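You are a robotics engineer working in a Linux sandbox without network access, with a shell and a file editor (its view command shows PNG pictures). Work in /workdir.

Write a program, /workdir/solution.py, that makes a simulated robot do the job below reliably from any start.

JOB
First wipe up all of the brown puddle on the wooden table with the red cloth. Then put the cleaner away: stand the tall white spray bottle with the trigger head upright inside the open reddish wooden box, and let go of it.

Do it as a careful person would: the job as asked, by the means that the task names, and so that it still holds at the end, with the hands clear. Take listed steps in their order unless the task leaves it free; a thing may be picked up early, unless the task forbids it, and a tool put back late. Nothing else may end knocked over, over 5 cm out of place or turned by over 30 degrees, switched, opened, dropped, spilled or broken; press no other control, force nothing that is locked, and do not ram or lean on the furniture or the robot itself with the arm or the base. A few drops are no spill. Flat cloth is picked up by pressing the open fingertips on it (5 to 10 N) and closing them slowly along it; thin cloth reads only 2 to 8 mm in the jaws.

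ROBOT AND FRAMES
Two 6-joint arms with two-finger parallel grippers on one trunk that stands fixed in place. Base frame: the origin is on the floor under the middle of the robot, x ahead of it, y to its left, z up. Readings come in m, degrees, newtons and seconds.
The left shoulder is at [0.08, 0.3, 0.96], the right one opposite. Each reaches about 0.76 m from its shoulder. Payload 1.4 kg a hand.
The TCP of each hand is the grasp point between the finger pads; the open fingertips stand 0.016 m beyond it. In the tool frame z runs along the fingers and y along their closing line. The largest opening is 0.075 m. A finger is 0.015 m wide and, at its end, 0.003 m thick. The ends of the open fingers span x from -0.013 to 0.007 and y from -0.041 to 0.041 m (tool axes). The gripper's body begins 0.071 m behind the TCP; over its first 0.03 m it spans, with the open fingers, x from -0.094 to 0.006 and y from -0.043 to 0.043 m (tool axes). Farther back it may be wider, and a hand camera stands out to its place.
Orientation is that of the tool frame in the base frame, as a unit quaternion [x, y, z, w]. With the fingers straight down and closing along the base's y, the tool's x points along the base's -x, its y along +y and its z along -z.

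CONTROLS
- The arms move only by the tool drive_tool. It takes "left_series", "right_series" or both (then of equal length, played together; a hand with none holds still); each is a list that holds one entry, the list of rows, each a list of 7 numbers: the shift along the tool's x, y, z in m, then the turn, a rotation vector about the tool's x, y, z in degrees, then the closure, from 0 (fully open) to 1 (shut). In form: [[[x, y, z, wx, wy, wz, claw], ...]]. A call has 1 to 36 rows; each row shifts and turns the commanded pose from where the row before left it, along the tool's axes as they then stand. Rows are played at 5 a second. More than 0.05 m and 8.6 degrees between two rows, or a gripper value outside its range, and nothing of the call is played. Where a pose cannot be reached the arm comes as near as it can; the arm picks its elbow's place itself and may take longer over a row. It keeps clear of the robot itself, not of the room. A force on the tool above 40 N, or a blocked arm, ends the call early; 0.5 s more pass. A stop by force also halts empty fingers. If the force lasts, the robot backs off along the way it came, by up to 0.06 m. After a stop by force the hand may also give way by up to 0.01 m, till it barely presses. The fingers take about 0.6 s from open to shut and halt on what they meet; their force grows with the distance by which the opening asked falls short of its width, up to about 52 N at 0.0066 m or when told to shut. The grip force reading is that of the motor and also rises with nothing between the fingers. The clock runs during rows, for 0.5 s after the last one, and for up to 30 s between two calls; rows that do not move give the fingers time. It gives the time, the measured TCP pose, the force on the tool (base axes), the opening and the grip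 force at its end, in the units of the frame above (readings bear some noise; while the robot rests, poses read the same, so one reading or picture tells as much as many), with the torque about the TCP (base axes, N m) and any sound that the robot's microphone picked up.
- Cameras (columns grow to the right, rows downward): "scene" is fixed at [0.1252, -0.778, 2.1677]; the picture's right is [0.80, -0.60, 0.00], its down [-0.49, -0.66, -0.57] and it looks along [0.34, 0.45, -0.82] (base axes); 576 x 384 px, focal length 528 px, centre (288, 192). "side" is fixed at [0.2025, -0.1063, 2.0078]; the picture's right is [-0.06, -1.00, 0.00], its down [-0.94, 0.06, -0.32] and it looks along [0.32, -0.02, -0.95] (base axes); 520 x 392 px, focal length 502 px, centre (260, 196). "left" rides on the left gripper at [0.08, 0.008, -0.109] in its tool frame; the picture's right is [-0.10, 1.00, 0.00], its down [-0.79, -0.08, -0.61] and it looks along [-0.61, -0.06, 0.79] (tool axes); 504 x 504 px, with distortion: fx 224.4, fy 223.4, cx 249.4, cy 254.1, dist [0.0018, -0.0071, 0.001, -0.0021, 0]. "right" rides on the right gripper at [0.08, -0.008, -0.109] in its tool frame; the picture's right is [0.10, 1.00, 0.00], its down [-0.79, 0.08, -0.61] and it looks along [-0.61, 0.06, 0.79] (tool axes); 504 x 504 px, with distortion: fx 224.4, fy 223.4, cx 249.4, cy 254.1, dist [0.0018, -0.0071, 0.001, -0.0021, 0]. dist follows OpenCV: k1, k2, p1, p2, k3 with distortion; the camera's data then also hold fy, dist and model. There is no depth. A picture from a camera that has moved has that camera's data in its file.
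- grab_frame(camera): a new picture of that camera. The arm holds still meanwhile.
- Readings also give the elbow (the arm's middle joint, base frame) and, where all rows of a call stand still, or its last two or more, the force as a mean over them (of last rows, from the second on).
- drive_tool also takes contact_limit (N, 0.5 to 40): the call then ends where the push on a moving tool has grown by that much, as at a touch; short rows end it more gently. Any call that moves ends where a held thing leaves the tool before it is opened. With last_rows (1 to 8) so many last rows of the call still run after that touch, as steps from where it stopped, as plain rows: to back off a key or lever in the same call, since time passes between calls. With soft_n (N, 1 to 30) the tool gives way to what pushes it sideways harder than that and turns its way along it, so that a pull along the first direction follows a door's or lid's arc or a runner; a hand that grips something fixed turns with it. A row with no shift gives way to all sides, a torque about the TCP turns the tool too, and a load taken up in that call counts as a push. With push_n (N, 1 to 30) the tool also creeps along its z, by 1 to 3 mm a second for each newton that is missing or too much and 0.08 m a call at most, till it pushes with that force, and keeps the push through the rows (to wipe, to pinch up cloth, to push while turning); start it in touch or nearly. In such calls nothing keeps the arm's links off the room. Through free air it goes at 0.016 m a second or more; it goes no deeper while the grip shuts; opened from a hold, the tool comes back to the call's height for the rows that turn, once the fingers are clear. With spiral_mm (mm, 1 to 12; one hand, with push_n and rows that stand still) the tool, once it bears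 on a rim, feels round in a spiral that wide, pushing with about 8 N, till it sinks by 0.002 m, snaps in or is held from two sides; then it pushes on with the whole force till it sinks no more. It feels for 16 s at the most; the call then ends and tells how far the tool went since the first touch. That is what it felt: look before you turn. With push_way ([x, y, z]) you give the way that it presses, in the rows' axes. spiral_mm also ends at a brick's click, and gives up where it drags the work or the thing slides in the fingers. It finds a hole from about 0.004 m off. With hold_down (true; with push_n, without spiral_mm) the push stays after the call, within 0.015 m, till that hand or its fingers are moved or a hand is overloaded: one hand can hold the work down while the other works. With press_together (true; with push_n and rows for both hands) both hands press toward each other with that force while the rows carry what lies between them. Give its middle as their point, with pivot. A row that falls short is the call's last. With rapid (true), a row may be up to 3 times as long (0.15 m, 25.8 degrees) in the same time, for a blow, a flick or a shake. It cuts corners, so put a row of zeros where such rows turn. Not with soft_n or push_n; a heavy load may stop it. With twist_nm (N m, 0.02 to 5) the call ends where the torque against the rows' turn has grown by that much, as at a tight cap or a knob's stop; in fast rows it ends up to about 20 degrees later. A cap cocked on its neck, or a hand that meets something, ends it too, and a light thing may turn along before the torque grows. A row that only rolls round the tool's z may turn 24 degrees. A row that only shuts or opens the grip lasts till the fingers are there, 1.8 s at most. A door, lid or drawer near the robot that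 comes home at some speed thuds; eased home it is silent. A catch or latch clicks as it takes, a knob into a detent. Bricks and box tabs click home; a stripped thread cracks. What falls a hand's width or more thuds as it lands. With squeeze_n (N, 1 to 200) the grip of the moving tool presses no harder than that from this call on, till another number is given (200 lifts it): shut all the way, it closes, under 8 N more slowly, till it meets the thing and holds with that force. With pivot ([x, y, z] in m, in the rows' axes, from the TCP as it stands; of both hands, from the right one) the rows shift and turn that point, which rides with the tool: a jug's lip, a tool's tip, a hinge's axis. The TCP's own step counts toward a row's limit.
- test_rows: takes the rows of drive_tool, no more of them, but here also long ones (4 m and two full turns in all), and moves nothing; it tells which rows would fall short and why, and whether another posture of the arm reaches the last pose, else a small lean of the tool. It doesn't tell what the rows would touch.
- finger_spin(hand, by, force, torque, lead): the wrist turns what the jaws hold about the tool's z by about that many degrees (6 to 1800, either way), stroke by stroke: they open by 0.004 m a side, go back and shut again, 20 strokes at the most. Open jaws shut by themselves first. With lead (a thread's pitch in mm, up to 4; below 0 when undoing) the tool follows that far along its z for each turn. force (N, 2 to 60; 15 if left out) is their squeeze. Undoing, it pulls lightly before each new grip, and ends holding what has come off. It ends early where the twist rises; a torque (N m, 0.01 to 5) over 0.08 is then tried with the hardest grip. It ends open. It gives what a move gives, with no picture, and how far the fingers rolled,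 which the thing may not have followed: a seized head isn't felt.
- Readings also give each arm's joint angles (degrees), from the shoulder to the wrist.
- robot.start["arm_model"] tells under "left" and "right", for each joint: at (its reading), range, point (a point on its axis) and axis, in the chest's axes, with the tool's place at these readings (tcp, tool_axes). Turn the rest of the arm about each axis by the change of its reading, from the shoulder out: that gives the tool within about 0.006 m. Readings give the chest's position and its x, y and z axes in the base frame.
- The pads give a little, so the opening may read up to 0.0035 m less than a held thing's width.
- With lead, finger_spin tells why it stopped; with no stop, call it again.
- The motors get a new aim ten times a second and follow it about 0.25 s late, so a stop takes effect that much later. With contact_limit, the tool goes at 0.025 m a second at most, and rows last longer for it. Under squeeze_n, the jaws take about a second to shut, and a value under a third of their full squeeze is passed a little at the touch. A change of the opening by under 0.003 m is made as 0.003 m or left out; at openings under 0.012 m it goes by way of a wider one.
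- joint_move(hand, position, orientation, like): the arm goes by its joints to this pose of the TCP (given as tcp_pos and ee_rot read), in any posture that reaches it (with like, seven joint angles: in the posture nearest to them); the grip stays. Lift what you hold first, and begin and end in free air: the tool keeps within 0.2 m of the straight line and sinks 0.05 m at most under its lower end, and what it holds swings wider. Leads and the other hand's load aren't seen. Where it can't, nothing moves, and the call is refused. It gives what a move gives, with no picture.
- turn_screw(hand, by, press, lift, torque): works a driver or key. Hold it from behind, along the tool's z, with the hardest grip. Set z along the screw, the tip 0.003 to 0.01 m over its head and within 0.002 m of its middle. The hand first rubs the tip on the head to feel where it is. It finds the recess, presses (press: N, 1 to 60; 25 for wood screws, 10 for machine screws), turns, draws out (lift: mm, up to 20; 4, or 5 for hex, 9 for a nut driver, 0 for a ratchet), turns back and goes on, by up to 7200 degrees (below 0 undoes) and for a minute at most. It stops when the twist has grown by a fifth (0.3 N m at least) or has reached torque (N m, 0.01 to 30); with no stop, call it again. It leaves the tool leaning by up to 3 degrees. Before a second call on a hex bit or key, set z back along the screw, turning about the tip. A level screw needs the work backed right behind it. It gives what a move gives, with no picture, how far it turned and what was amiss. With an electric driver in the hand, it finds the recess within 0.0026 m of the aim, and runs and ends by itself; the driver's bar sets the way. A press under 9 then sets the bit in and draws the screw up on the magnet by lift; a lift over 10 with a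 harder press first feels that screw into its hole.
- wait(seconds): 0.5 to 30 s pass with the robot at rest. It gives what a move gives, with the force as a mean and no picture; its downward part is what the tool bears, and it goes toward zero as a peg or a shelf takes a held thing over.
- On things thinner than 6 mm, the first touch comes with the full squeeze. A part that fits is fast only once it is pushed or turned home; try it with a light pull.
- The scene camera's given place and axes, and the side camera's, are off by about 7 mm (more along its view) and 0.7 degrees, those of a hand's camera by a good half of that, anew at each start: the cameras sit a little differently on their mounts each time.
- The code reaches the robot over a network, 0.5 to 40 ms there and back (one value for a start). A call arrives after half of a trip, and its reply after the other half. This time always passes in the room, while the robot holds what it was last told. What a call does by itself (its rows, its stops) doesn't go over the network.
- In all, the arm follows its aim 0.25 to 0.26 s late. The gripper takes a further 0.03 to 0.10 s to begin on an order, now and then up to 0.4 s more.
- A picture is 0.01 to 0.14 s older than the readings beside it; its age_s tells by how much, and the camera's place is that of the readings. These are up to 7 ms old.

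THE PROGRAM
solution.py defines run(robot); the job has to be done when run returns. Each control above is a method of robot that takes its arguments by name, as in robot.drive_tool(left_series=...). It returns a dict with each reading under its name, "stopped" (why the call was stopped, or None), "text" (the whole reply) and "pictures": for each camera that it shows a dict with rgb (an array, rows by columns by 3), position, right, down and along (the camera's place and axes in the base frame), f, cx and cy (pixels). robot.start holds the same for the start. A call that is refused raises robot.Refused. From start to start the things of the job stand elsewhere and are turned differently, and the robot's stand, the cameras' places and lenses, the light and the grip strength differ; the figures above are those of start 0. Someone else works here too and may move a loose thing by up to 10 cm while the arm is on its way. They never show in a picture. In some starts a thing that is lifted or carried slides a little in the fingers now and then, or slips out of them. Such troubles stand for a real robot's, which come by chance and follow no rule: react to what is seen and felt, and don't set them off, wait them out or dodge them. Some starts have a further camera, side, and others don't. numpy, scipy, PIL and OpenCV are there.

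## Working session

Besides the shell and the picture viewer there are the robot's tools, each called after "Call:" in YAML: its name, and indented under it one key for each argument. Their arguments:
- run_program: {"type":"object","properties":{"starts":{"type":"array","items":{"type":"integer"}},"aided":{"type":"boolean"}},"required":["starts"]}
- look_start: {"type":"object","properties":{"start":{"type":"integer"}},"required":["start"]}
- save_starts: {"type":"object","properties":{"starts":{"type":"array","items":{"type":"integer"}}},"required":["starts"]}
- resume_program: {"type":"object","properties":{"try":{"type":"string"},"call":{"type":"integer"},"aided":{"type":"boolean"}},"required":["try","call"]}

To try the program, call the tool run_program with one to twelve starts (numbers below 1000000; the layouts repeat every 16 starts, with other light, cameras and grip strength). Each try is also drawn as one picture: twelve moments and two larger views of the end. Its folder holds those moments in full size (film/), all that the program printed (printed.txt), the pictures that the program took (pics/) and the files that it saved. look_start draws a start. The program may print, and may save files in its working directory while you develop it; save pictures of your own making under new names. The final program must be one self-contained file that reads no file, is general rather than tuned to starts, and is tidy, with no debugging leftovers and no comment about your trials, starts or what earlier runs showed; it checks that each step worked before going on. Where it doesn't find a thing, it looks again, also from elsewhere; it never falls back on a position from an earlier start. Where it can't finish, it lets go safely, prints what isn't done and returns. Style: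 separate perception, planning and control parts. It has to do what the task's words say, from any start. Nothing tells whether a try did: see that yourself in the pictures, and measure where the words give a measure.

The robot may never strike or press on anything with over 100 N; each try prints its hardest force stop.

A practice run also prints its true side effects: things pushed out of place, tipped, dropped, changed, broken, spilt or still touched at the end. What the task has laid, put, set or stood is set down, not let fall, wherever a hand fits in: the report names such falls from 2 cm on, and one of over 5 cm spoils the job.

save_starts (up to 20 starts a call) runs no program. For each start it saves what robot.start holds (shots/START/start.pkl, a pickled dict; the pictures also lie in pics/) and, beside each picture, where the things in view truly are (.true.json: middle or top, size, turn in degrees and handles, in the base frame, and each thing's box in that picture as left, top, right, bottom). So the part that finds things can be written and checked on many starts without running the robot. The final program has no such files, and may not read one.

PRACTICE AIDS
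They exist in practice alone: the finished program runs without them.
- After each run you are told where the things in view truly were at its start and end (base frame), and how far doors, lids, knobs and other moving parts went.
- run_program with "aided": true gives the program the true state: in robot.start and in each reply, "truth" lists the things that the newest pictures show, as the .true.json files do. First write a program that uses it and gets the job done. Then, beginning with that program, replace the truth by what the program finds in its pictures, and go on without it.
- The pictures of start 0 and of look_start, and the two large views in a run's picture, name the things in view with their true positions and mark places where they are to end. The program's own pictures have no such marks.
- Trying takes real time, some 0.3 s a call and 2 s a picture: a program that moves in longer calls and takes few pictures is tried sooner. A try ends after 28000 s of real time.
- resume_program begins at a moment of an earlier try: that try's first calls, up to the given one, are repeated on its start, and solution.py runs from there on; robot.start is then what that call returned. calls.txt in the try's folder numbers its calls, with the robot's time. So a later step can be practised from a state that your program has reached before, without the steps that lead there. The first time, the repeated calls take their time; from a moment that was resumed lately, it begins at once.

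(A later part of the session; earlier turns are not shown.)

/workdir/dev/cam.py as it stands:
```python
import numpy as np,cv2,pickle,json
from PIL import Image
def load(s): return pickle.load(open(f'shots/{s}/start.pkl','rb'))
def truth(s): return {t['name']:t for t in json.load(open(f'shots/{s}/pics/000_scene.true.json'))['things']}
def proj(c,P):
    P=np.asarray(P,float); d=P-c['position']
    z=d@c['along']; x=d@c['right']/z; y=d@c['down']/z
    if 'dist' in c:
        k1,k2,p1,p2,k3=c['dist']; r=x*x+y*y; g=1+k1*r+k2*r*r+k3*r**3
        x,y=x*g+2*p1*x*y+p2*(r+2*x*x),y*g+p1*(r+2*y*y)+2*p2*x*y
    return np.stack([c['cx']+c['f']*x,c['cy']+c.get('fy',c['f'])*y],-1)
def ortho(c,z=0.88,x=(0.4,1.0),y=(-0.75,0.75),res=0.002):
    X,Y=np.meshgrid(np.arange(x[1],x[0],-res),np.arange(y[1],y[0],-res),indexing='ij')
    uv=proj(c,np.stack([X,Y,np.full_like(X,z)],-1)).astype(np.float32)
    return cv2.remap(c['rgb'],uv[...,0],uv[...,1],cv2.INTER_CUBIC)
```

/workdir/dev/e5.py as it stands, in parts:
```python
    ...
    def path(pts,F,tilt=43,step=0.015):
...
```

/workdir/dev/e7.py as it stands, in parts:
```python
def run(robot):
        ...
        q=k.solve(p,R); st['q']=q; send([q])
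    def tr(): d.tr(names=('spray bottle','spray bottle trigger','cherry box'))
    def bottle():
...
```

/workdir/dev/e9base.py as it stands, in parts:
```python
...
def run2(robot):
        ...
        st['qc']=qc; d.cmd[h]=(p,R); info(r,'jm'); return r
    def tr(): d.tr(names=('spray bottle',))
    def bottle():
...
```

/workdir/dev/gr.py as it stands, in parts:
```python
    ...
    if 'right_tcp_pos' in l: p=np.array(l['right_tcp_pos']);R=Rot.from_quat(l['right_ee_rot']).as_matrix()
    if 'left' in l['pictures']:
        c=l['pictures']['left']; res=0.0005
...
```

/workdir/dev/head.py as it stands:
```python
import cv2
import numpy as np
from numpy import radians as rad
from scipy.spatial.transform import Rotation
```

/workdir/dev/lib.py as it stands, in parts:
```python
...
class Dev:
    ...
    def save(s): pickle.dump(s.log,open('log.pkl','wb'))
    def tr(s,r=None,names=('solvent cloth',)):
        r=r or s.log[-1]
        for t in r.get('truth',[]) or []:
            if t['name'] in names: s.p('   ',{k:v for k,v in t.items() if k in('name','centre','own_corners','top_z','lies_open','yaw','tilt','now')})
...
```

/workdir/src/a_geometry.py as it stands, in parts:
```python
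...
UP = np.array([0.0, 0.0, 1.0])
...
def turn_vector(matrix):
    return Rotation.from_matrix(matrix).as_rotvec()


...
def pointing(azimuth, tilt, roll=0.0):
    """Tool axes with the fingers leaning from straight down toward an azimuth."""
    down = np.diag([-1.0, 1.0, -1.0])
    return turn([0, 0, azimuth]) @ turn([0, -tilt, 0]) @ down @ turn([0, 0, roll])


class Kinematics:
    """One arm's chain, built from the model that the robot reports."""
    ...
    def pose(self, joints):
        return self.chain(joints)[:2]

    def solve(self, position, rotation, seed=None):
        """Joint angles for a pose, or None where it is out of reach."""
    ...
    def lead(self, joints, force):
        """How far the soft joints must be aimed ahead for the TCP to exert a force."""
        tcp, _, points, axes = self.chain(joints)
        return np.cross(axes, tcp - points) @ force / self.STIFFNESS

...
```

Call:
save_starts:
  starts: [56,57,58,59,60,61,62,63,64,65,66,67,68,69,70,71,72,73,74,75]

```text
shots/56: start.pkl, pics/000_scene.true.json, pics/000_right.true.json, pics/000_left.true.json, pics/000_side.true.json
shots/57: start.pkl, pics/000_scene.true.json, pics/000_right.true.json, pics/000_left.true.json, pics/000_side.true.json
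shots/58: start.pkl, pics/000_scene.true.json, pics/000_right.true.json, pics/000_left.true.json, pics/000_side.true.json
shots/59: start.pkl, pics/000_scene.true.json, pics/000_right.true.json, pics/000_left.true.json, pics/000_side.true.json
shots/60: start.pkl, pics/000_scene.true.json, pics/000_right.true.json, pics/000_left.true.json, pics/000_side.true.json
shots/61: start.pkl, pics/000_scene.true.json, pics/000_right.true.json, pics/000_left.true.json, pics/000_side.true.json
shots/62: start.pkl, pics/000_scene.true.json, pics/000_right.true.json, pics/000_left.true.json, pics/000_side.true.json
shots/63: start.pkl, pics/000_scene.true.json, pics/000_right.true.json, pics/000_left.true.json, pics/000_side.true.json
shots/64: start.pkl, pics/000_scene.true.json, pics/000_right.true.json, pics/000_left.true.json, pics/000_side.true.json
shots/65: start.pkl, pics/000_scene.true.json, pics/000_right.true.json, pics/000_left.true.json, pics/000_side.true.json
shots/66: start.pkl, pics/000_scene.true.json, pics/000_right.true.json, pics/000_left.true.json, pics/000_side.true.json
shots/67: start.pkl, pics/000_scene.true.json, pics/000_right.true.json, pics/000_left.true.json, pics/000_side.true.json
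shots/68: start.pkl, pics/000_scene.true.json, pics/000_right.true.json, pics/000_left.true.json, pics/000_side.true.json
shots/69: start.pkl, pics/000_scene.true.json, pics/000_right.true.json, pics/000_left.true.json, pics/000_side.true.json
shots/70: start.pkl, pics/000_scene.true.json, pics/000_right.true.json, pics/000_left.true.json, pics/000_side.true.json
shots/71: start.pkl, pics/000_scene.true.json, pics/000_right.true.json, pics/000_left.true.json, pics/000_side.true.json
shots/72: start.pkl, pics/000_scene.true.json, pics/000_right.true.json, pics/000_left.true.json, pics/000_side.true.json
shots/73: start.pkl, pics/000_scene.true.json, pics/000_right.true.json, pics/000_left.true.json, pics/000_side.true.json
shots/74: start.pkl, pics/000_scene.true.json, pics/000_right.true.json, pics/000_left.true.json, pics/000_side.true.json
shots/75: start.pkl, pics/000_scene.true.json, pics/000_right.true.json, pics/000_left.true.json, pics/000_side.true.json
```

```bash
cd /workdir; cat dev/sheet.py; python3 dev/sheet.py -c 4 -s 0.75 $(for s in $(seq 16 35); do echo shots/$s/pics/000_scene.png; done); cp v/s.png v/a.png; python3 dev/sheet.py -c 5 -s 0.7 $(for s in $(seq 16 35); do echo shots/$s/pics/000_side.png; done); nproc; free -g | head -2
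```

```text
import sys,glob,numpy as np,cv2
from PIL import Image
def sheet(files,out,cols=3,scale=1):
    ims=[np.array(Image.open(f).convert('RGB')) for f in files]
    H=max(i.shape[0] for i in ims);W=max(i.shape[1] for i in ims)
    rows=(len(ims)+cols-1)//cols
    S=np.zeros((rows*H,cols*W,3),np.uint8)
    for k,(i,f) in enumerate(zip(ims,files)):
        i=i.copy(); cv2.putText(i,f.split('/')[-1][:-4],(4,16),0,0.5,(0,255,255),1)
        S[k//cols*H:k//cols*H+i.shape[0],k%cols*W:k%cols*W+i.shape[1]]=i
    if scale!=1: S=cv2.resize(S,None,fx=scale,fy=scale,interpolation=cv2.INTER_AREA)
    Image.fromarray(S).save(out)
if __name__=='__main__':
    import argparse
    a=argparse.ArgumentParser(); a.add_argument('f',nargs='+'); a.add_argument('-c',type=int,default=3); a.add_argument('-s',type=float,default=1); a.add_argument('-o',default='v/s.png')
    a=a.parse_args(); sheet(a.f,a.o,a.c,a.s)
2
               total        used        free      shared  buff/cache   available
Mem:               3           0           3           0           0           3
```

View /workdir/v/a.png

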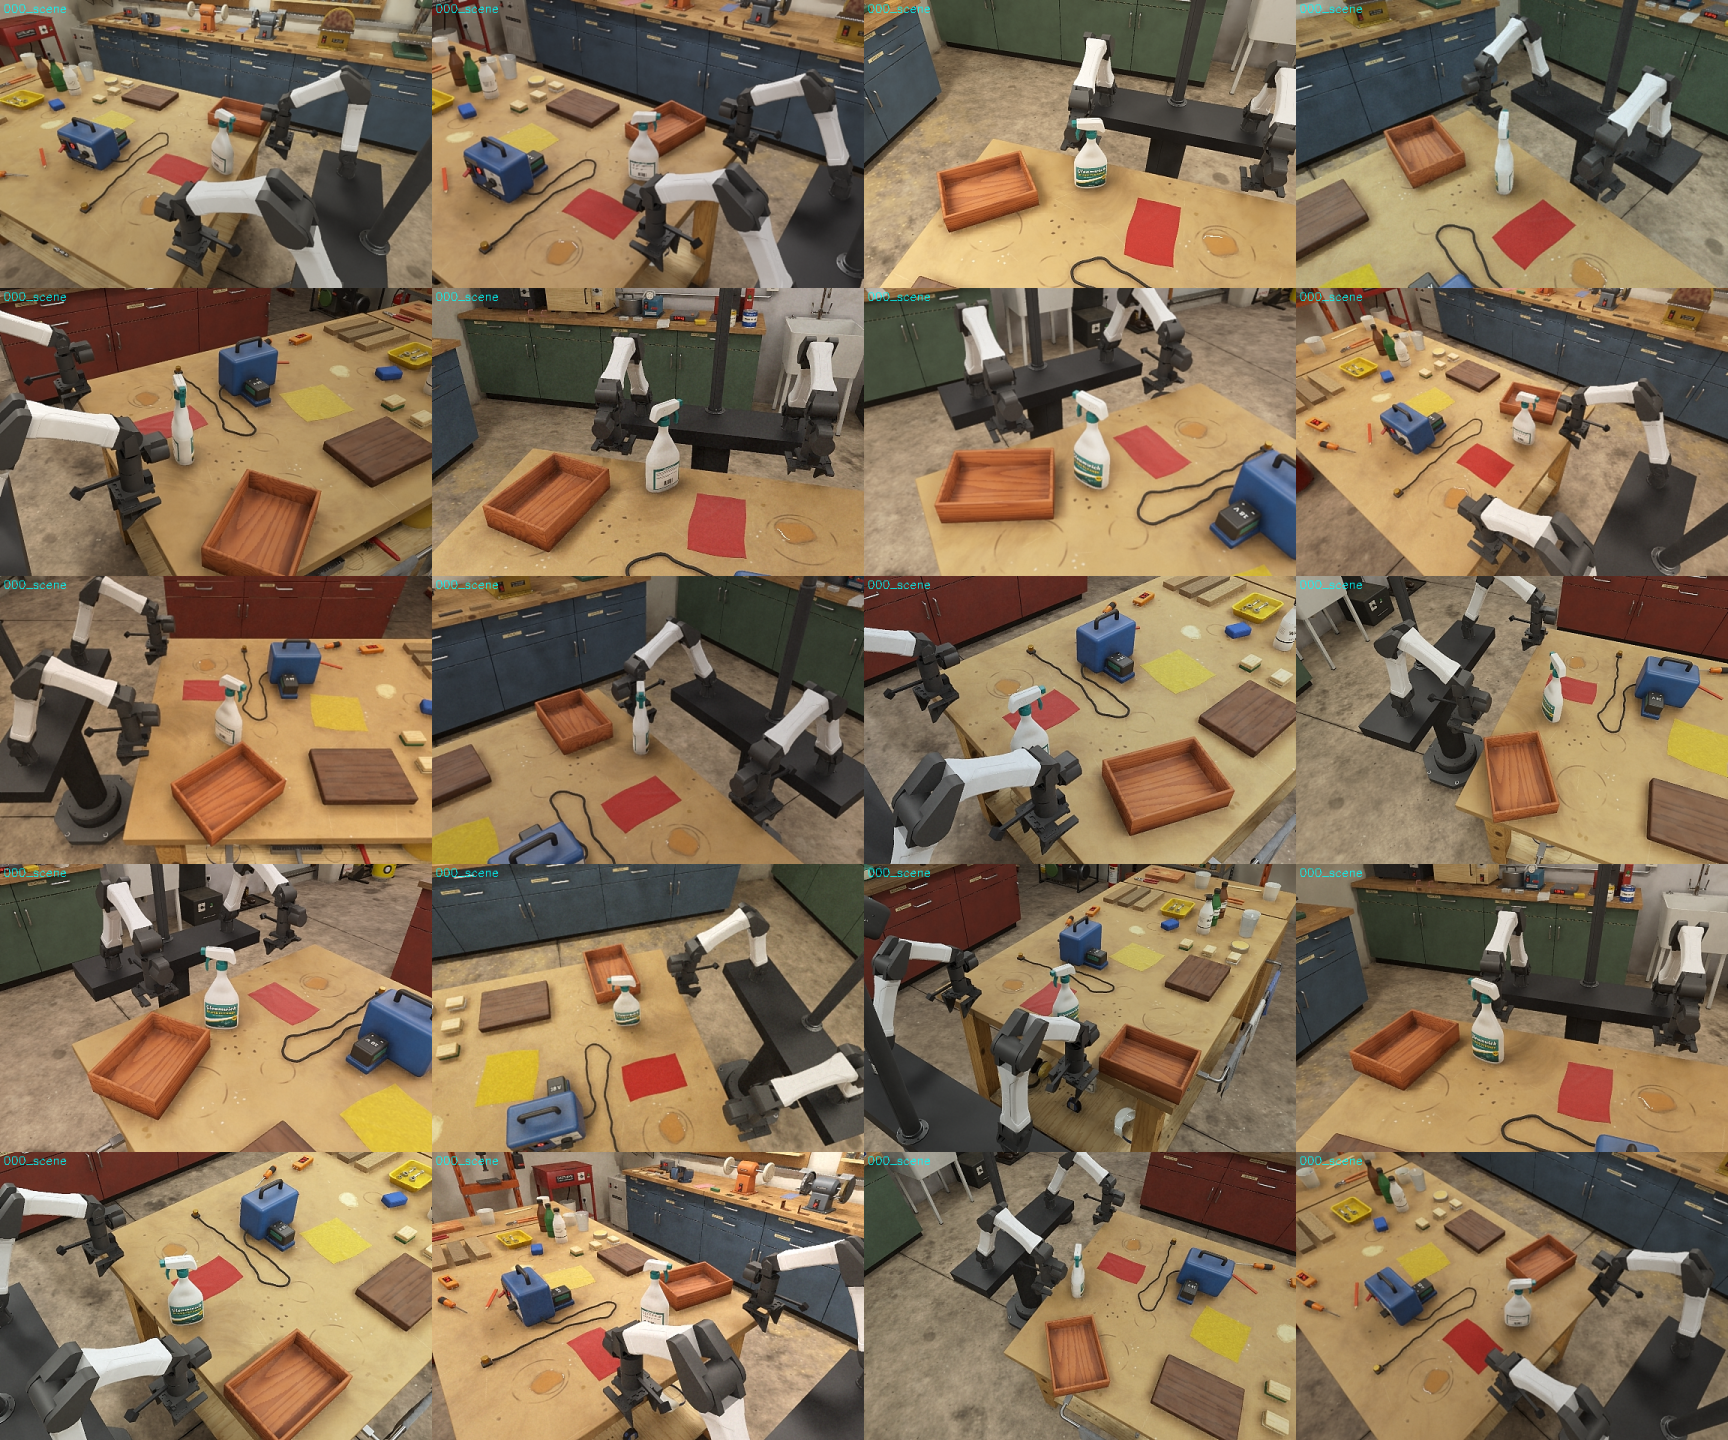

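View /workdir/v/s.png

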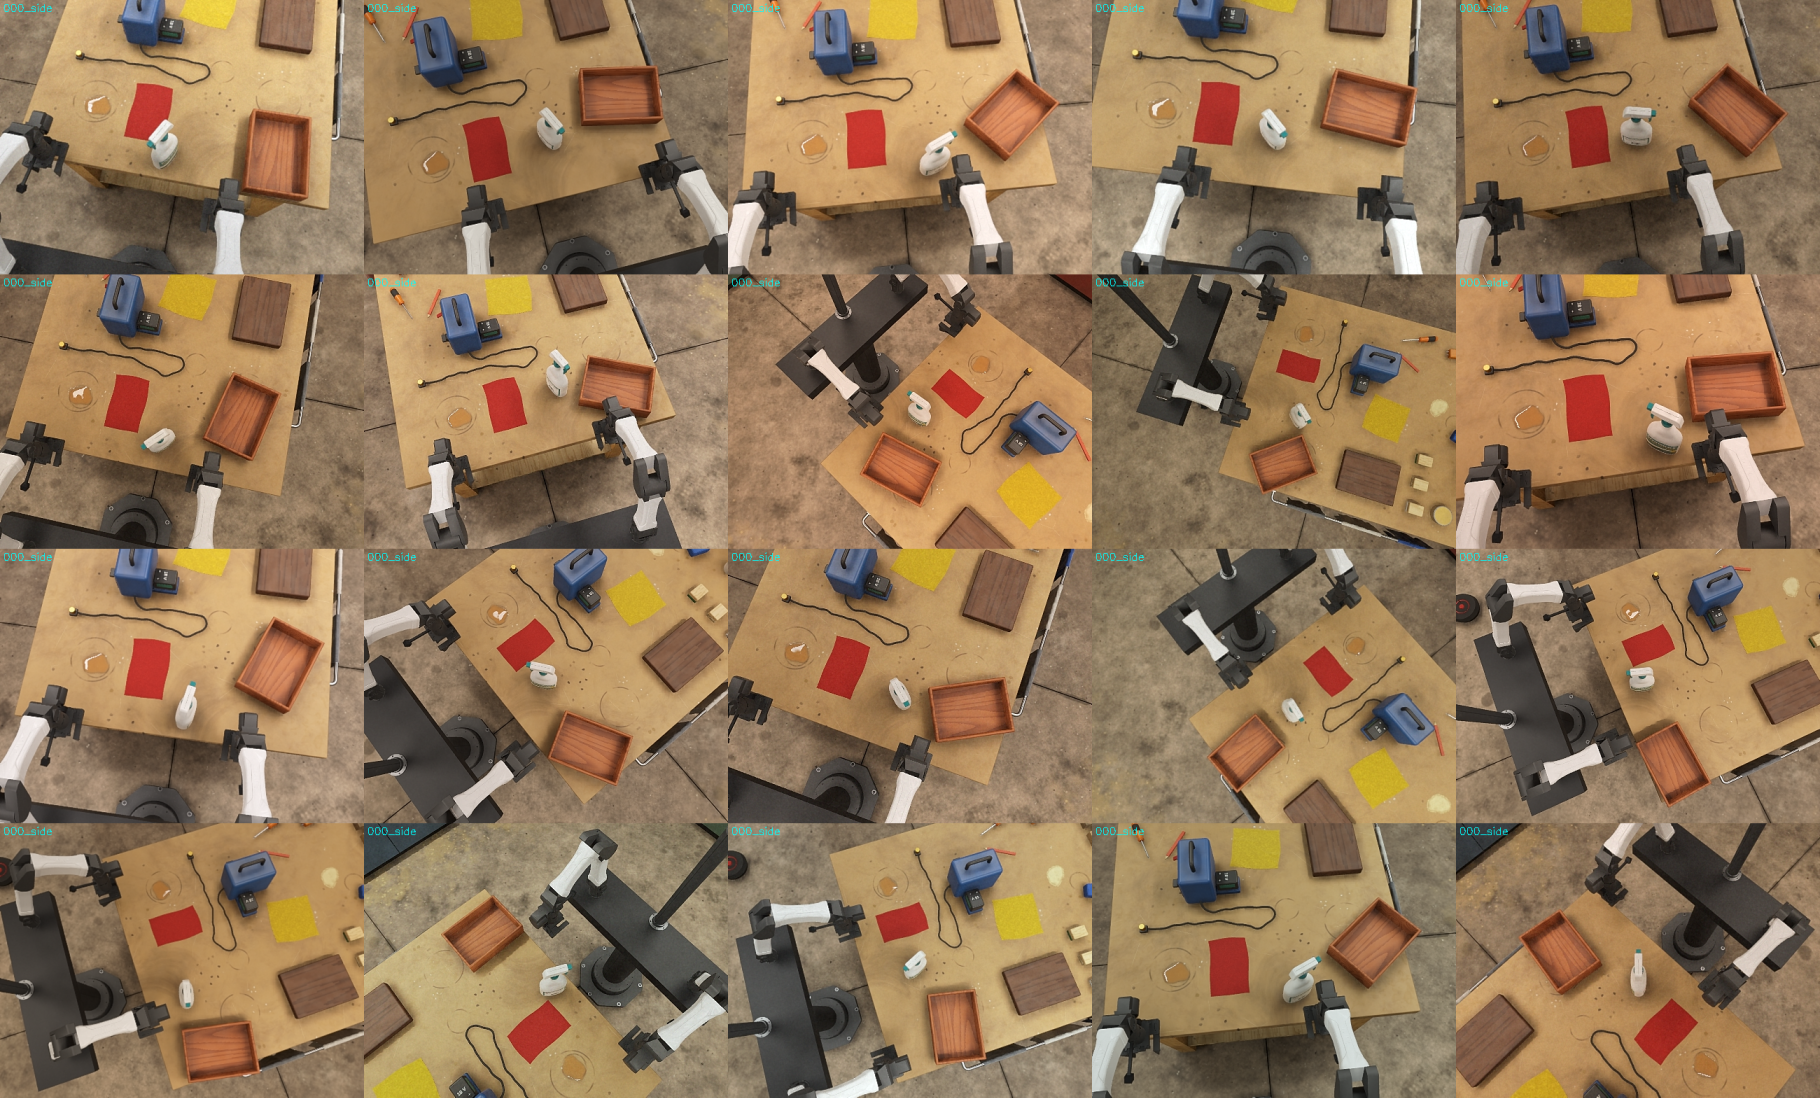

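```bash
cd /workdir; python3 - <<'EOF'
import sys; sys.path.insert(0,'dev')
from cam import *
import json
print(json.load(open('shots/0/pics/000_scene.true.json')))
try:
    import matplotlib; print('mpl',matplotlib.__version__)
except Exception as e: print(e)
import scipy; print(scipy.__version__, cv2.__version__, np.__version__)
EOF
cat > dev/stats.py <<'EOF'
import sys; sys.path.insert(0,'dev')
from cam import *
np.set_printoptions(precision=2,suppress=True,linewidth=160)
def feat(rgb):
    L=np.log(rgb.astype(np.float32)+4); return np.stack([L[...,0]-L[...,1],L[...,1]-L[...,2],L[...,1]],-1)
def samp(c,F,P):
    uv=proj(c,P).round().astype(int); h,w=F.shape[:2]; ok=(uv[:,0]>=0)&(uv[:,0]<w)&(uv[:,1]>=0)&(uv[:,1]<h)
    return F[uv[ok,1],uv[ok,0]]
rng=np.random.default_rng(0)
def patch(m,sx,sy,z,yaw=0,n=400):
    u=rng.uniform(-1,1,(n,2))*[sx,sy]; a=np.radians(yaw); R=np.array([[np.cos(a),-np.sin(a)],[np.sin(a),np.cos(a)]])
    return np.c_[u@R.T+m[:2],np.full(n,z)]
out={}
for s in range(76):
    st=load(s); t=truth(s%16); t.update(truth(s))
    for cn in ('scene','side'):
        c=st['pictures'][cn]; F=feat(c['rgb'])
        ref=np.median(samp(c,F,patch([0.68,0.],0.17,0.4,0.88,n=3000)),0)
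        g=lambda n:np.array(t[n]['centre'])
        cl=g('solvent cloth')
        out.setdefault((cn,'ref'),[]).append(ref)
        for n,P in dict(table=patch([0.68,0],0.17,0.4,0.88),cloth=patch(cl,0.07,0.04,0.88),puddle=patch(cl+[0,0.195,0],0.015,0.015,0.88),box=patch(g('cherry box'),0.07,0.11,0.93,t['cherry box']['yaw']),white=patch(g('spray bottle'),0.005,0.005,1.02)).items():
            v=samp(c,F,P)
            if len(v): out.setdefault((cn,n),[]).append(np.median(v,0)-ref)
for k,v in out.items():
    v=np.array(v); print(k); print(np.percentile(v,[0,5,25,50,75,95,100],axis=0).T)
EOF
python3 dev/stats.py
```

```text
{'time_s': 0.0, 'things': [{'name': 'solvent cloth', 'centre': [0.683, 0.008, 0.881], 'corners': [[0.573, 0.079, 0.881], [0.574, -0.06, 0.881], [0.79, -0.058, 0.881], [0.789, 0.08, 0.881]], 'top_z': 0.883, 'own_corners': [[0.573, 0.079, 0.881], [0.574, -0.06, 0.881], [0.79, -0.058, 0.881], [0.789, 0.08, 0.881]], 'lies_open': 1.0, 'box': [237, 133, 321, 191]}, {'name': 'spray bottle', 'centre': [0.527, -0.082, 1.015], 'size': [0.111, 0.058, 0.27], 'yaw': -26.0, 'tilt': 0, 'foot_top_z': [0.88, 1.15], 'box': [226, 148, 274, 219]}, {'name': 'cherry box', 'centre': [0.596, -0.454, 0.915], 'size': [0.2, 0.28, 0.07], 'yaw': -89.0, 'tilt': 0, 'foot_top_z': [0.88, 0.95], 'box': [292, 227, 430, 358]}, {'name': 'spray bottle trigger', 'centre': [0.494, -0.066, 1.105], 'handles': [[0.488, -0.063, 1.1]], 'moves': 'turns', 'axis': [-0.44, -0.9, 0.0], 'pivot': [0.498, -0.068, 1.128], 'now': -0.0, 'shut_open': [0.0, 20.0], 'box': [232, 163, 237, 173]}]}
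No module named 'matplotlib'
1.16.1 4.12.0 2.3.5
('scene', 'ref')
[[0.06 0.14 0.2  0.21 0.23 0.26 0.26]
 [0.3  0.32 0.35 0.38 0.4  0.43 0.45]
 [4.84 4.88 4.94 5.01 5.06 5.15 5.21]]
('scene', 'table')
[[-0.01 -0.01 -0.    0.    0.    0.    0.01]
 [-0.01 -0.   -0.   -0.    0.    0.    0.01]
 [-0.04 -0.02 -0.01  0.    0.01  0.02  0.05]]
('scene', 'cloth')
[[-0.15  0.51  0.64  0.74  0.87  0.99  1.01]
 [-0.32 -0.31 -0.29 -0.26 -0.23 -0.21 -0.2 ]
 [-1.05 -1.   -0.87 -0.75 -0.62 -0.5   0.11]]
('scene', 'puddle')
[[-0.19  0.03  0.11  0.12  0.13  0.14  0.14]
 [-0.34  0.03  0.18  0.21  0.24  0.27  0.27]
 [-0.17 -0.14 -0.13 -0.11 -0.09 -0.05  0.4 ]]
('scene', 'box')
[[ 0.21  0.24  0.26  0.29  0.3   0.32  0.33]
 [-0.02  0.    0.03  0.05  0.07  0.09  0.11]
 [-0.58 -0.49 -0.38 -0.33 -0.29 -0.21 -0.11]]
('scene', 'white')
[[-0.27 -0.2  -0.18 -0.17 -0.15 -0.13 -0.01]
 [-0.36 -0.35 -0.33 -0.31 -0.29 -0.26  0.01]
 [-0.14  0.13  0.2   0.24  0.29  0.37  0.45]]
('side', 'ref')
[[0.13 0.17 0.21 0.22 0.25 0.28 0.32]
 [0.34 0.35 0.37 0.39 0.41 0.44 0.46]
 [4.65 4.76 4.89 4.94 5.01 5.08 5.12]]
('side', 'table')
[[-0.   -0.   -0.    0.    0.    0.    0.  ]
 [-0.01 -0.   -0.   -0.    0.    0.    0.01]
 [-0.02 -0.02 -0.    0.    0.01  0.02  0.03]]
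('side', 'cloth')
[[ 0.98  1.    1.02  1.03  1.04  1.05  1.06]
 [-0.26 -0.25 -0.24 -0.23 -0.22 -0.2  -0.2 ]
 [-1.11 -1.1  -1.07 -1.04 -1.03 -1.01 -1.  ]]
('side', 'puddle')
[[-0.16 -0.12  0.12  0.13  0.13  0.14  0.14]
 [-0.32 -0.26  0.19  0.23  0.24  0.25  0.25]
 [-0.16 -0.15 -0.13 -0.12 -0.08  0.4   0.48]]
('side', 'box')
[[ 0.22  0.23  0.24  0.25  0.26  0.27  0.27]
 [-0.03 -0.02 -0.01 -0.    0.    0.02  0.04]
 [-0.35 -0.31 -0.27 -0.25 -0.22 -0.16 -0.15]]
('side', 'white')
[[-0.72 -0.37 -0.22 -0.2  -0.19 -0.17 -0.17]
 [-0.38 -0.36 -0.34 -0.32 -0.31 -0.29 -0.27]
 [-0.73 -0.38  0.15  0.28  0.4   0.49  0.55]]
```

```bash
cd /workdir; cat > dev/reach.py <<'EOF'
exec(open('dev/head.py').read()+open('src/a_geometry.py').read())
import pickle
st=pickle.load(open('shots/0/start.pkl','rb')); k=Kinematics(st,'right'); k.low[2]=rad(30)
for tilt in (90,100):
  for z in (1.075,1.13,1.19):
    row=[]
    for psi in (0,20,30,40,45,50,55,60,70):
        best=0
        for r in np.arange(0.5,0.8,0.005):
            q=k.solve(np.array([0.06+r,-0.3,z]),pointing(rad(psi),rad(tilt)))
            if q is not None: best=r; qb=q
        p,R=k.pose(qb); p2,R2=k.pose(qb+k.lead(qb,UP*7))
        row.append(f"{psi}:{best:.3f}/{np.degrees(np.linalg.norm(turn_vector(R2@R.T))):.1f}")
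    print(tilt,z,' '.join(row))
for s in range(0,76,9):
    st=pickle.load(open(f'shots/{s}/start.pkl','rb')); print(s,st['chest position'],st['left_tcp_pos'],st['right_tcp_pos'])
EOF
python3 dev/reach.py
```

```text
90 1.075 0:0.745/15.7 20:0.730/14.9 30:0.715/13.9 40:0.695/12.7 45:0.685/12.0 50:0.670/11.2 55:0.655/10.4 60:0.640/9.6 70:0.615/8.0
90 1.13 0:0.720/15.6 20:0.710/14.7 30:0.695/13.8 40:0.675/12.5 45:0.660/11.8 50:0.650/11.0 55:0.635/10.2 60:0.620/9.4 70:0.000/9.4
90 1.19 0:0.690/15.4 20:0.675/14.5 30:0.660/13.5 40:0.640/12.2 45:0.625/11.4 50:0.615/10.7 55:0.600/9.9 60:0.585/9.0 70:0.000/9.0
100 1.075 0:0.760/16.0 20:0.745/15.1 30:0.730/14.1 40:0.710/12.8 45:0.695/12.1 50:0.685/11.4 55:0.665/10.6 60:0.650/9.8 70:0.000/9.8
100 1.13 0:0.745/15.9 20:0.730/15.0 30:0.715/14.0 40:0.695/12.7 45:0.680/12.0 50:0.670/11.2 55:0.655/10.5 60:0.635/9.7 70:0.570/8.4
100 1.19 0:0.715/15.7 20:0.705/14.9 30:0.690/13.8 40:0.670/12.5 45:0.655/11.8 50:0.645/11.0 55:0.630/10.3 60:0.615/9.5 70:0.545/8.1
0 [0.0, -0.0001, 0.9601] [0.4, 0.3, 0.8853] [0.3068, -0.302, 0.8844]
9 [0.0001, -0.0, 0.96] [0.3974, 0.3002, 0.8854] [0.3993, -0.3001, 0.8844]
18 [0.0001, 0.0, 0.9601] [0.3986, 0.303, 0.8861] [0.3974, -0.2971, 0.884]
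27 [0.0, -0.0001, 0.9599] [0.3965, 0.3019, 0.8856] [0.3079, -0.2985, 0.8845]
36 [-0.0001, 0.0001, 0.9599] [0.3967, 0.2996, 0.8869] [0.3982, -0.3005, 0.8855]
45 [-0.0002, 0.0002, 0.96] [0.3985, 0.3025, 0.8879] [0.3946, -0.297, 0.8854]
54 [-0.0, 0.0001, 0.9601] [0.3978, 0.3019, 0.8846] [0.3964, -0.3019, 0.8843]
63 [0.0002, -0.0, 0.96] [0.3977, 0.2996, 0.8852] [0.3982, -0.3032, 0.8844]
72 [-0.0001, 0.0001, 0.96] [0.3967, 0.3, 0.8848] [0.3976, -0.2979, 0.8841]
```

```bash
cd /workdir; cat dev/e5.py; tail -n 50 runs/006_start1/printed.txt | cut -c1-200
```

```text
KP=np.array([80,80,80,10,10,10.])
def run(robot):
    d=Dev(robot); h='left'; k=Kin(robot.start,h)
    def cmdfor(p,R,F):
        q,e=k.ik(np.array(p,float),R,np.radians(np.array(d.last[h+'_joint angles'])[J]))
        pp,RR,P,A=k.fk(q)
        qc=q+(np.cross(A,pp+RR[:,2]*0.016-P)@np.array(F,float))/KP
        if e>1e-3: print('unreach',e)
        return k.fk(qc)[:2]
    def path(pts,F,tilt=43,step=0.015):
        rows=[];prev=None
        for p in pts:
            R=orient(np.degrees(np.arctan2(p[1]-0.3,p[0]-0.06)),tilt)
            pc,Rc=cmdfor(p,R,F)
            rows+=d.rows(h,pc,Rc,step=step); d.cmd[h]=(pc,Rc)
        for i in range(0,len(rows),36):
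            r=d.call('drive_tool',left_series=[rows[i:i+36]]); d.show(h,r)
            print([l for l in r['text'].split('\n') if not l.startswith(('left_','right_','chest','time','left joints'))], 'want',pts[-1],'tilt',np.degrees(np.arccos(-d.pose(h)[1][2,2])).round(1))
    d.go(h,[0.38,0.3,0.98])
    path([[0.64,0.258,0.95]],[0,0,0],38,0.03)
    path([[0.64,0.258,0.90]],[0,0,0],38)
    path([[0.64,0.258,0.90]],[0,0,-7],38,0.005)
    d.hold(h,list(np.linspace(0,1,12))+[1,1])
    d.grab('left')
    path([[0.64,0.258,0.93]],[0,0,0])
    d.grab('left'); d.tr()
    def look():
        path([[0.56,0.26,0.95]],[0,0,0],35); d.grab('side'); d.grab('scene'); d.tr()
    for rnd in range(4):
        path([[0.68,0.36,0.93],[0.68,0.36,0.905]],[0,0,0],45)
        pts=[]
        for i,x in enumerate([0.685,0.66,0.635,0.61]):
            ys=np.linspace(0.37,0.53,5)
            for y in (ys if i%2==0 else ys[::-1]): pts.append([x-0.1*(y-0.45),y,0.905])
        path(pts,[0,0,-3],45,0.015); d.tr(); d.grab('left')
        path([[0.61,0.37,0.93]],[0,0,0],42)
        look()
    d.save()
unreach 0.0031250309504240437
#10 t=24.8 left cmd [0.6033 0.3682 0.8825] meas [0.6339 0.4403 0.9039] dR [-0.4 -4.2  6.1] F [-5.8, -3.0, 1.3] w 0.0025 56.7 stop None []
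[] want [np.float64(0.618), np.float64(0.37), 0.905] tilt 44.5
#11 t=29.3 left cmd [0.6033 0.3682 0.8825] meas [0.6173 0.3858 0.9032] dR [ 2.5 -4.4  1.7] F [1.3, 3.0, 3.2] w 0.0025 57.4 stop None []
[] want [np.float64(0.618), np.float64(0.37), 0.905] tilt 45.1
    {'name': 'solvent cloth', 'centre': [0.654, 0.409, 0.887], 'top_z': 0.907, 'own_corners': [[0.597, 0.4, 0.885], [0.634, 0.345, 0.881], [0.749, 0.403, 0.881], [0.683, 0.512, 0.881]], 'lies_open': 0
#13 t=30.6 left cmd [0.61 0.37 0.93] meas [0.6084 0.3738 0.9203] dR [0.5 1.1 0.6] F [9.1, 1.3, 0.2] w 0.0025 57.0 stop None []
[] want [0.61, 0.37, 0.93] tilt 41.0
#14 t=32.9 left cmd [0.56 0.26 0.95] meas [0.5586 0.2627 0.9391] dR [0.1 1.3 0.6] F [2.9, 0.0, -2.0] w 0.0025 57.2 stop None []
[] want [0.56, 0.26, 0.95] tilt 33.7
    {'name': 'solvent cloth', 'centre': [0.592, 0.276, 0.9], 'top_z': 0.935, 'own_corners': [[0.528, 0.262, 0.899], [0.561, 0.238, 0.881], [0.693, 0.259, 0.881], [0.622, 0.368, 0.881]], 'lies_open': 0
#17 t=36.0 left cmd [0.68  0.36  0.905] meas [0.6823 0.3581 0.9108] dR [ 0.3 -0.6 -0.1] F [6.6, -0.4, 2.7] w 0.0025 56.4 stop None []
[] want [0.68, 0.36, 0.905] tilt 45.6
unreach 0.003125034962177132
#18 t=43.8 left cmd [0.6033 0.3682 0.8825] meas [0.6345 0.4412 0.9063] dR [ 0.1 -4.5  6.3] F [-5.3, -2.8, 2.4] w 0.0025 57.1 stop None []
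[] want [np.float64(0.618), np.float64(0.37), 0.905] tilt 44.8
#19 t=48.3 left cmd [0.6033 0.3682 0.8825] meas [0.6212 0.3818 0.9055] dR [ 2.1 -4.9  1.3] F [4.4, 1.5, 3.9] w 0.0025 57.2 stop None []
[] want [np.float64(0.618), np.float64(0.37), 0.905] tilt 45.5
    {'name': 'solvent cloth', 'centre': [0.636, 0.369, 0.887], 'top_z': 0.908, 'own_corners': [[0.594, 0.384, 0.887], [0.627, 0.334, 0.881], [0.714, 0.346, 0.881], [0.6, 0.404, 0.881]], 'lies_open': 0
#21 t=49.6 left cmd [0.61 0.37 0.93] meas [0.6082 0.3729 0.9176] dR [0.3 1.2 0.4] F [0.2, 0.4, -2.7] w 0.0025 56.8 stop None []
[] want [0.61, 0.37, 0.93] tilt 40.9
#22 t=51.9 left cmd [0.56 0.26 0.95] meas [0.5624 0.2626 0.9434] dR [0.1 0.4 0.4] F [5.1, 0.2, -0.1] w 0.0025 57.4 stop None []
[] want [0.56, 0.26, 0.95] tilt 34.6
    {'name': 'solvent cloth', 'centre': [0.589, 0.281, 0.903], 'top_z': 0.939, 'own_corners': [[0.535, 0.265, 0.906], [0.559, 0.232, 0.881], [0.689, 0.291, 0.881], [0.588, 0.372, 0.881]], 'lies_open':
#25 t=55.1 left cmd [0.68  0.36  0.905] meas [0.6801 0.3587 0.9135] dR [ 0.1 -0.6 -0.3] F [-0.5, 0.0, 2.7] w 0.0025 57.4 stop None []
[] want [0.68, 0.36, 0.905] tilt 45.6
unreach 0.0031250361332971132
#26 t=62.8 left cmd [0.6033 0.3682 0.8825] meas [0.6352 0.4417 0.9066] dR [ 0.2 -4.7  6.4] F [-2.0, -1.3, 2.3] w 0.0025 57.3 stop None []
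[] want [np.float64(0.618), np.float64(0.37), 0.905] tilt 45.1
#27 t=67.3 left cmd [0.6033 0.3682 0.8825] meas [0.6194 0.3831 0.9054] dR [ 2.1 -5.   1.3] F [3.7, 2.0, 3.7] w 0.0025 57.2 stop None []
[] want [np.float64(0.618), np.float64(0.37), 0.905] tilt 45.7
    {'name': 'solvent cloth', 'centre': [0.625, 0.375, 0.888], 'top_z': 0.907, 'own_corners': [[0.599, 0.383, 0.891], [0.613, 0.339, 0.881], [0.687, 0.377, 0.881], [0.558, 0.385, 0.89]], 'lies_open': 
#29 t=68.7 left cmd [0.61 0.37 0.93] meas [0.6075 0.3714 0.9199] dR [0.4 1.3 0.4] F [0.1, 1.0, -2.7] w 0.0025 57.2 stop None []
[] want [0.61, 0.37, 0.93] tilt 40.8
#30 t=71.0 left cmd [0.56 0.26 0.95] meas [0.5604 0.264  0.9427] dR [0.2 1.  0.7] F [-3.4, 0.9, -2.4] w 0.0025 57.7 stop None []
[] want [0.56, 0.26, 0.95] tilt 34.0
    {'name': 'solvent cloth', 'centre': [0.58, 0.286, 0.903], 'top_z': 0.939, 'own_corners': [[0.532, 0.26, 0.906], [0.553, 0.235, 0.881], [0.674, 0.317, 0.881], [0.554, 0.369, 0.881]], 'lies_open': 0
#33 t=74.2 left cmd [0.68  0.36  0.905] meas [0.6811 0.3588 0.9142] dR [ 0.4 -0.6 -0.4] F [0.1, 0.7, 1.3] w 0.0025 57.3 stop None []
[] want [0.68, 0.36, 0.905] tilt 45.6
unreach 0.0031250334359369815
#34 t=82.0 left cmd [0.6033 0.3682 0.8825] meas [0.6352 0.4404 0.9064] dR [ 0.2 -4.2  6. ] F [1.5, -1.4, 3.2] w 0.0025 56.8 stop None []
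[] want [np.float64(0.618), np.float64(0.37), 0.905] tilt 44.5
#35 t=86.5 left cmd [0.6033 0.3682 0.8825] meas [0.6204 0.3824 0.9053] dR [ 2.2 -5.   1.4] F [6.8, 3.6, 4.6] w 0.0025 57.1 stop None []
[] want [np.float64(0.618), np.float64(0.37), 0.905] tilt 45.7
    {'name': 'solvent cloth', 'centre': [0.626, 0.381, 0.887], 'top_z': 0.908, 'own_corners': [[0.602, 0.379, 0.892], [0.644, 0.352, 0.881], [0.656, 0.423, 0.881], [0.562, 0.361, 0.899]], 'lies_open':
#37 t=87.8 left cmd [0.61 0.37 0.93] meas [0.6079 0.3732 0.9198] dR [0.4 1.3 0.4] F [6.4, 1.4, -0.4] w 0.0025 57.3 stop None []
[] want [0.61, 0.37, 0.93] tilt 40.8
#38 t=90.1 left cmd [0.56 0.26 0.95] meas [0.5597 0.2619 0.9408] dR [0.1 1.2 0.3] F [0.3, 0.2, -1.9] w 0.0025 57.0 stop None []
[] want [0.56, 0.26, 0.95] tilt 33.8
    {'name': 'solvent cloth', 'centre': [0.58, 0.284, 0.901], 'top_z': 0.937, 'own_corners': [[0.533, 0.256, 0.9], [0.558, 0.236, 0.881], [0.672, 0.312, 0.881], [0.555, 0.368, 0.882]], 'lies_open': 0.
```

View /workdir/runs/006_start1/film.png

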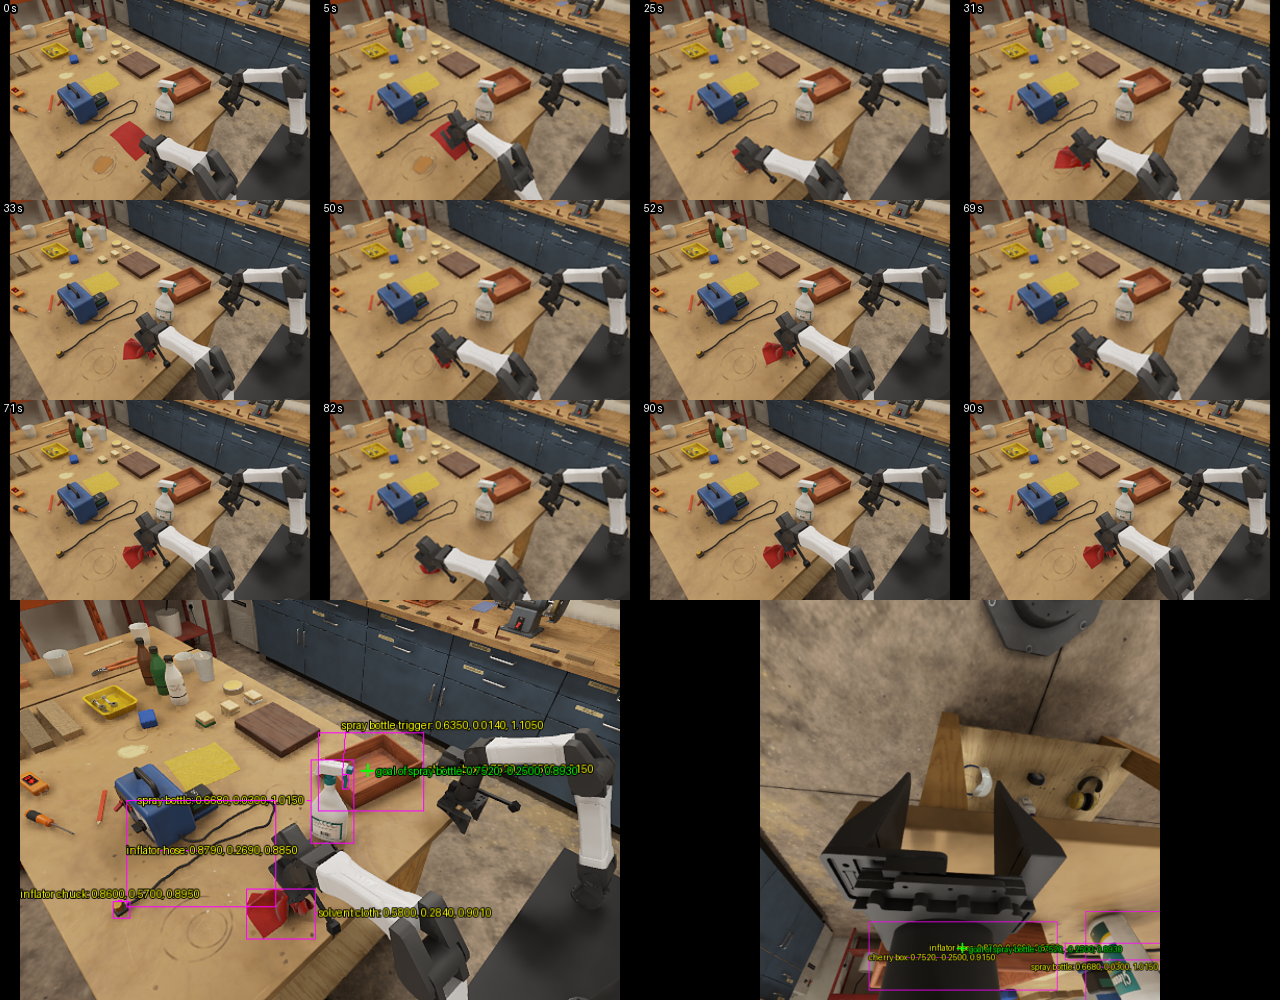

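```bash
cd /workdir; ls runs/008_start*/pics | grep right.png | head -40; python3 dev/sheet.py -c 5 -s 0.72 $(for s in 4 7 10 15; do ls runs/008_start$s/pics/*right.png | sed -n 2,6p; done)
```

```text
000_right.png
006_right.png
010_right.png
013_right.png
015_right.png
018_right.png
020_right.png
024_right.png
030_right.png
032_right.png
035_right.png
037_right.png
000_right.png
006_right.png
009_right.png
013_right.png
015_right.png
017_right.png
020_right.png
023_right.png
029_right.png
031_right.png
034_right.png
036_right.png
000_right.png
006_right.png
010_right.png
013_right.png
015_right.png
018_right.png
020_right.png
024_right.png
030_right.png
032_right.png
035_right.png
037_right.png
000_right.png
006_right.png
009_right.png
013_right.png
```

View /workdir/v/s.png

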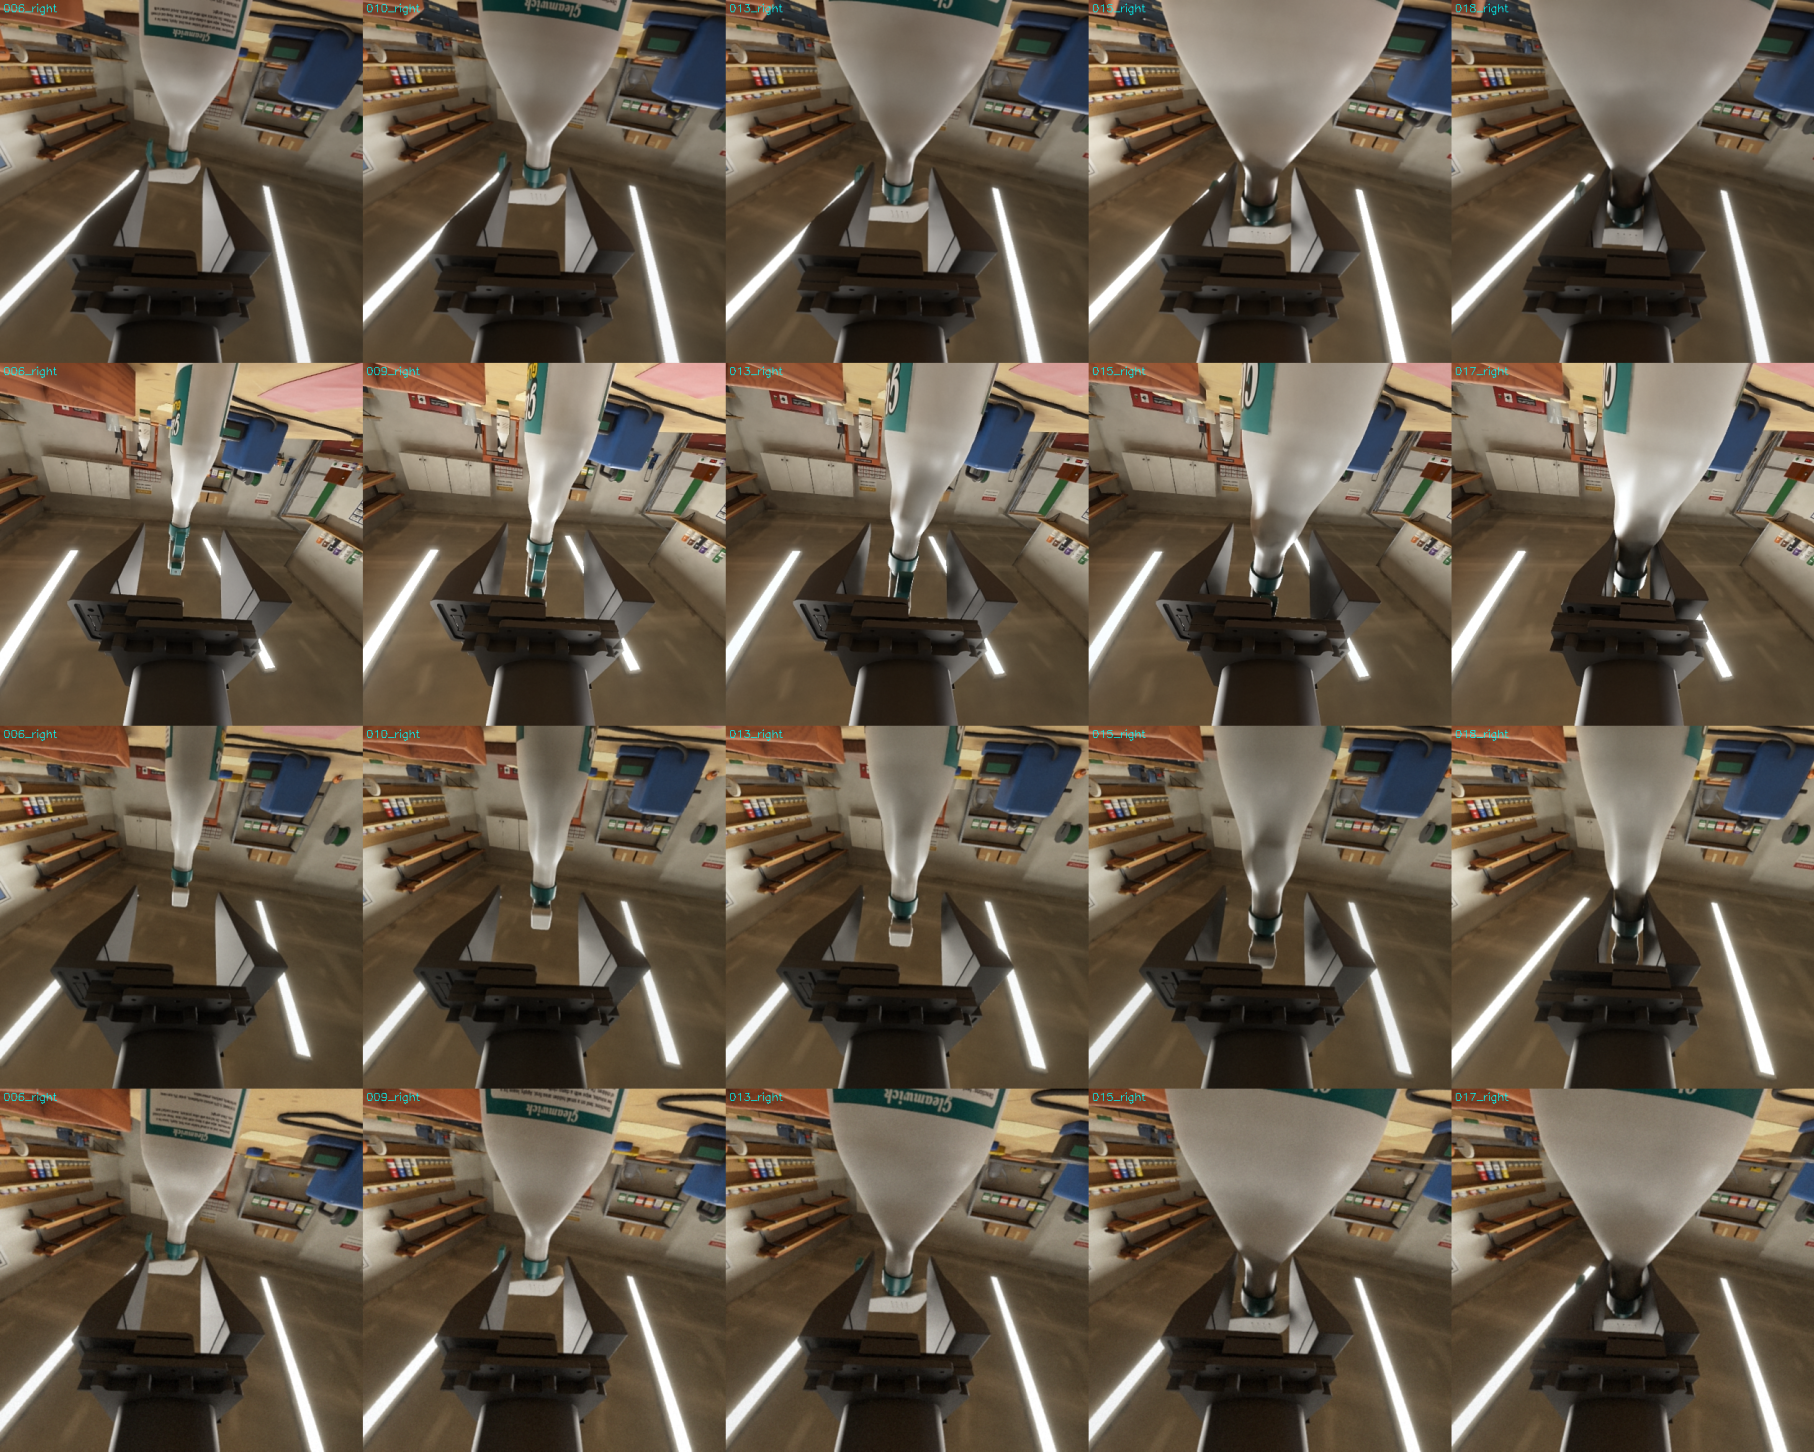

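```bash
cd /workdir; python3 - <<'EOF'
import sys; sys.path.insert(0,'dev')
from cam import *
# crops around the bottle, scene + side, several starts
tiles=[]
for s in list(range(16,34)):
    st=load(s); t=truth(s%16); b=t['spray bottle']
    col=[]
    for cn in ('scene','side'):
        c=st['pictures'][cn]; u,v=proj(c,b['centre']); 
        M=np.float32([[2.0,0,100-2*u],[0,2.0,150-2*v]]) if cn=='scene' else np.float32([[2.0,0,100-2*u],[0,2.0,100-2*v]])
        col.append(cv2.warpAffine(c['rgb'],M,(200,300 if cn=='scene' else 200),flags=cv2.INTER_CUBIC))
    tiles.append(np.vstack(col))
Image.fromarray(np.vstack([np.hstack(tiles[:9]),np.hstack(tiles[9:])])).save('v/a.png')
EOF
```

```text
(no output)
```

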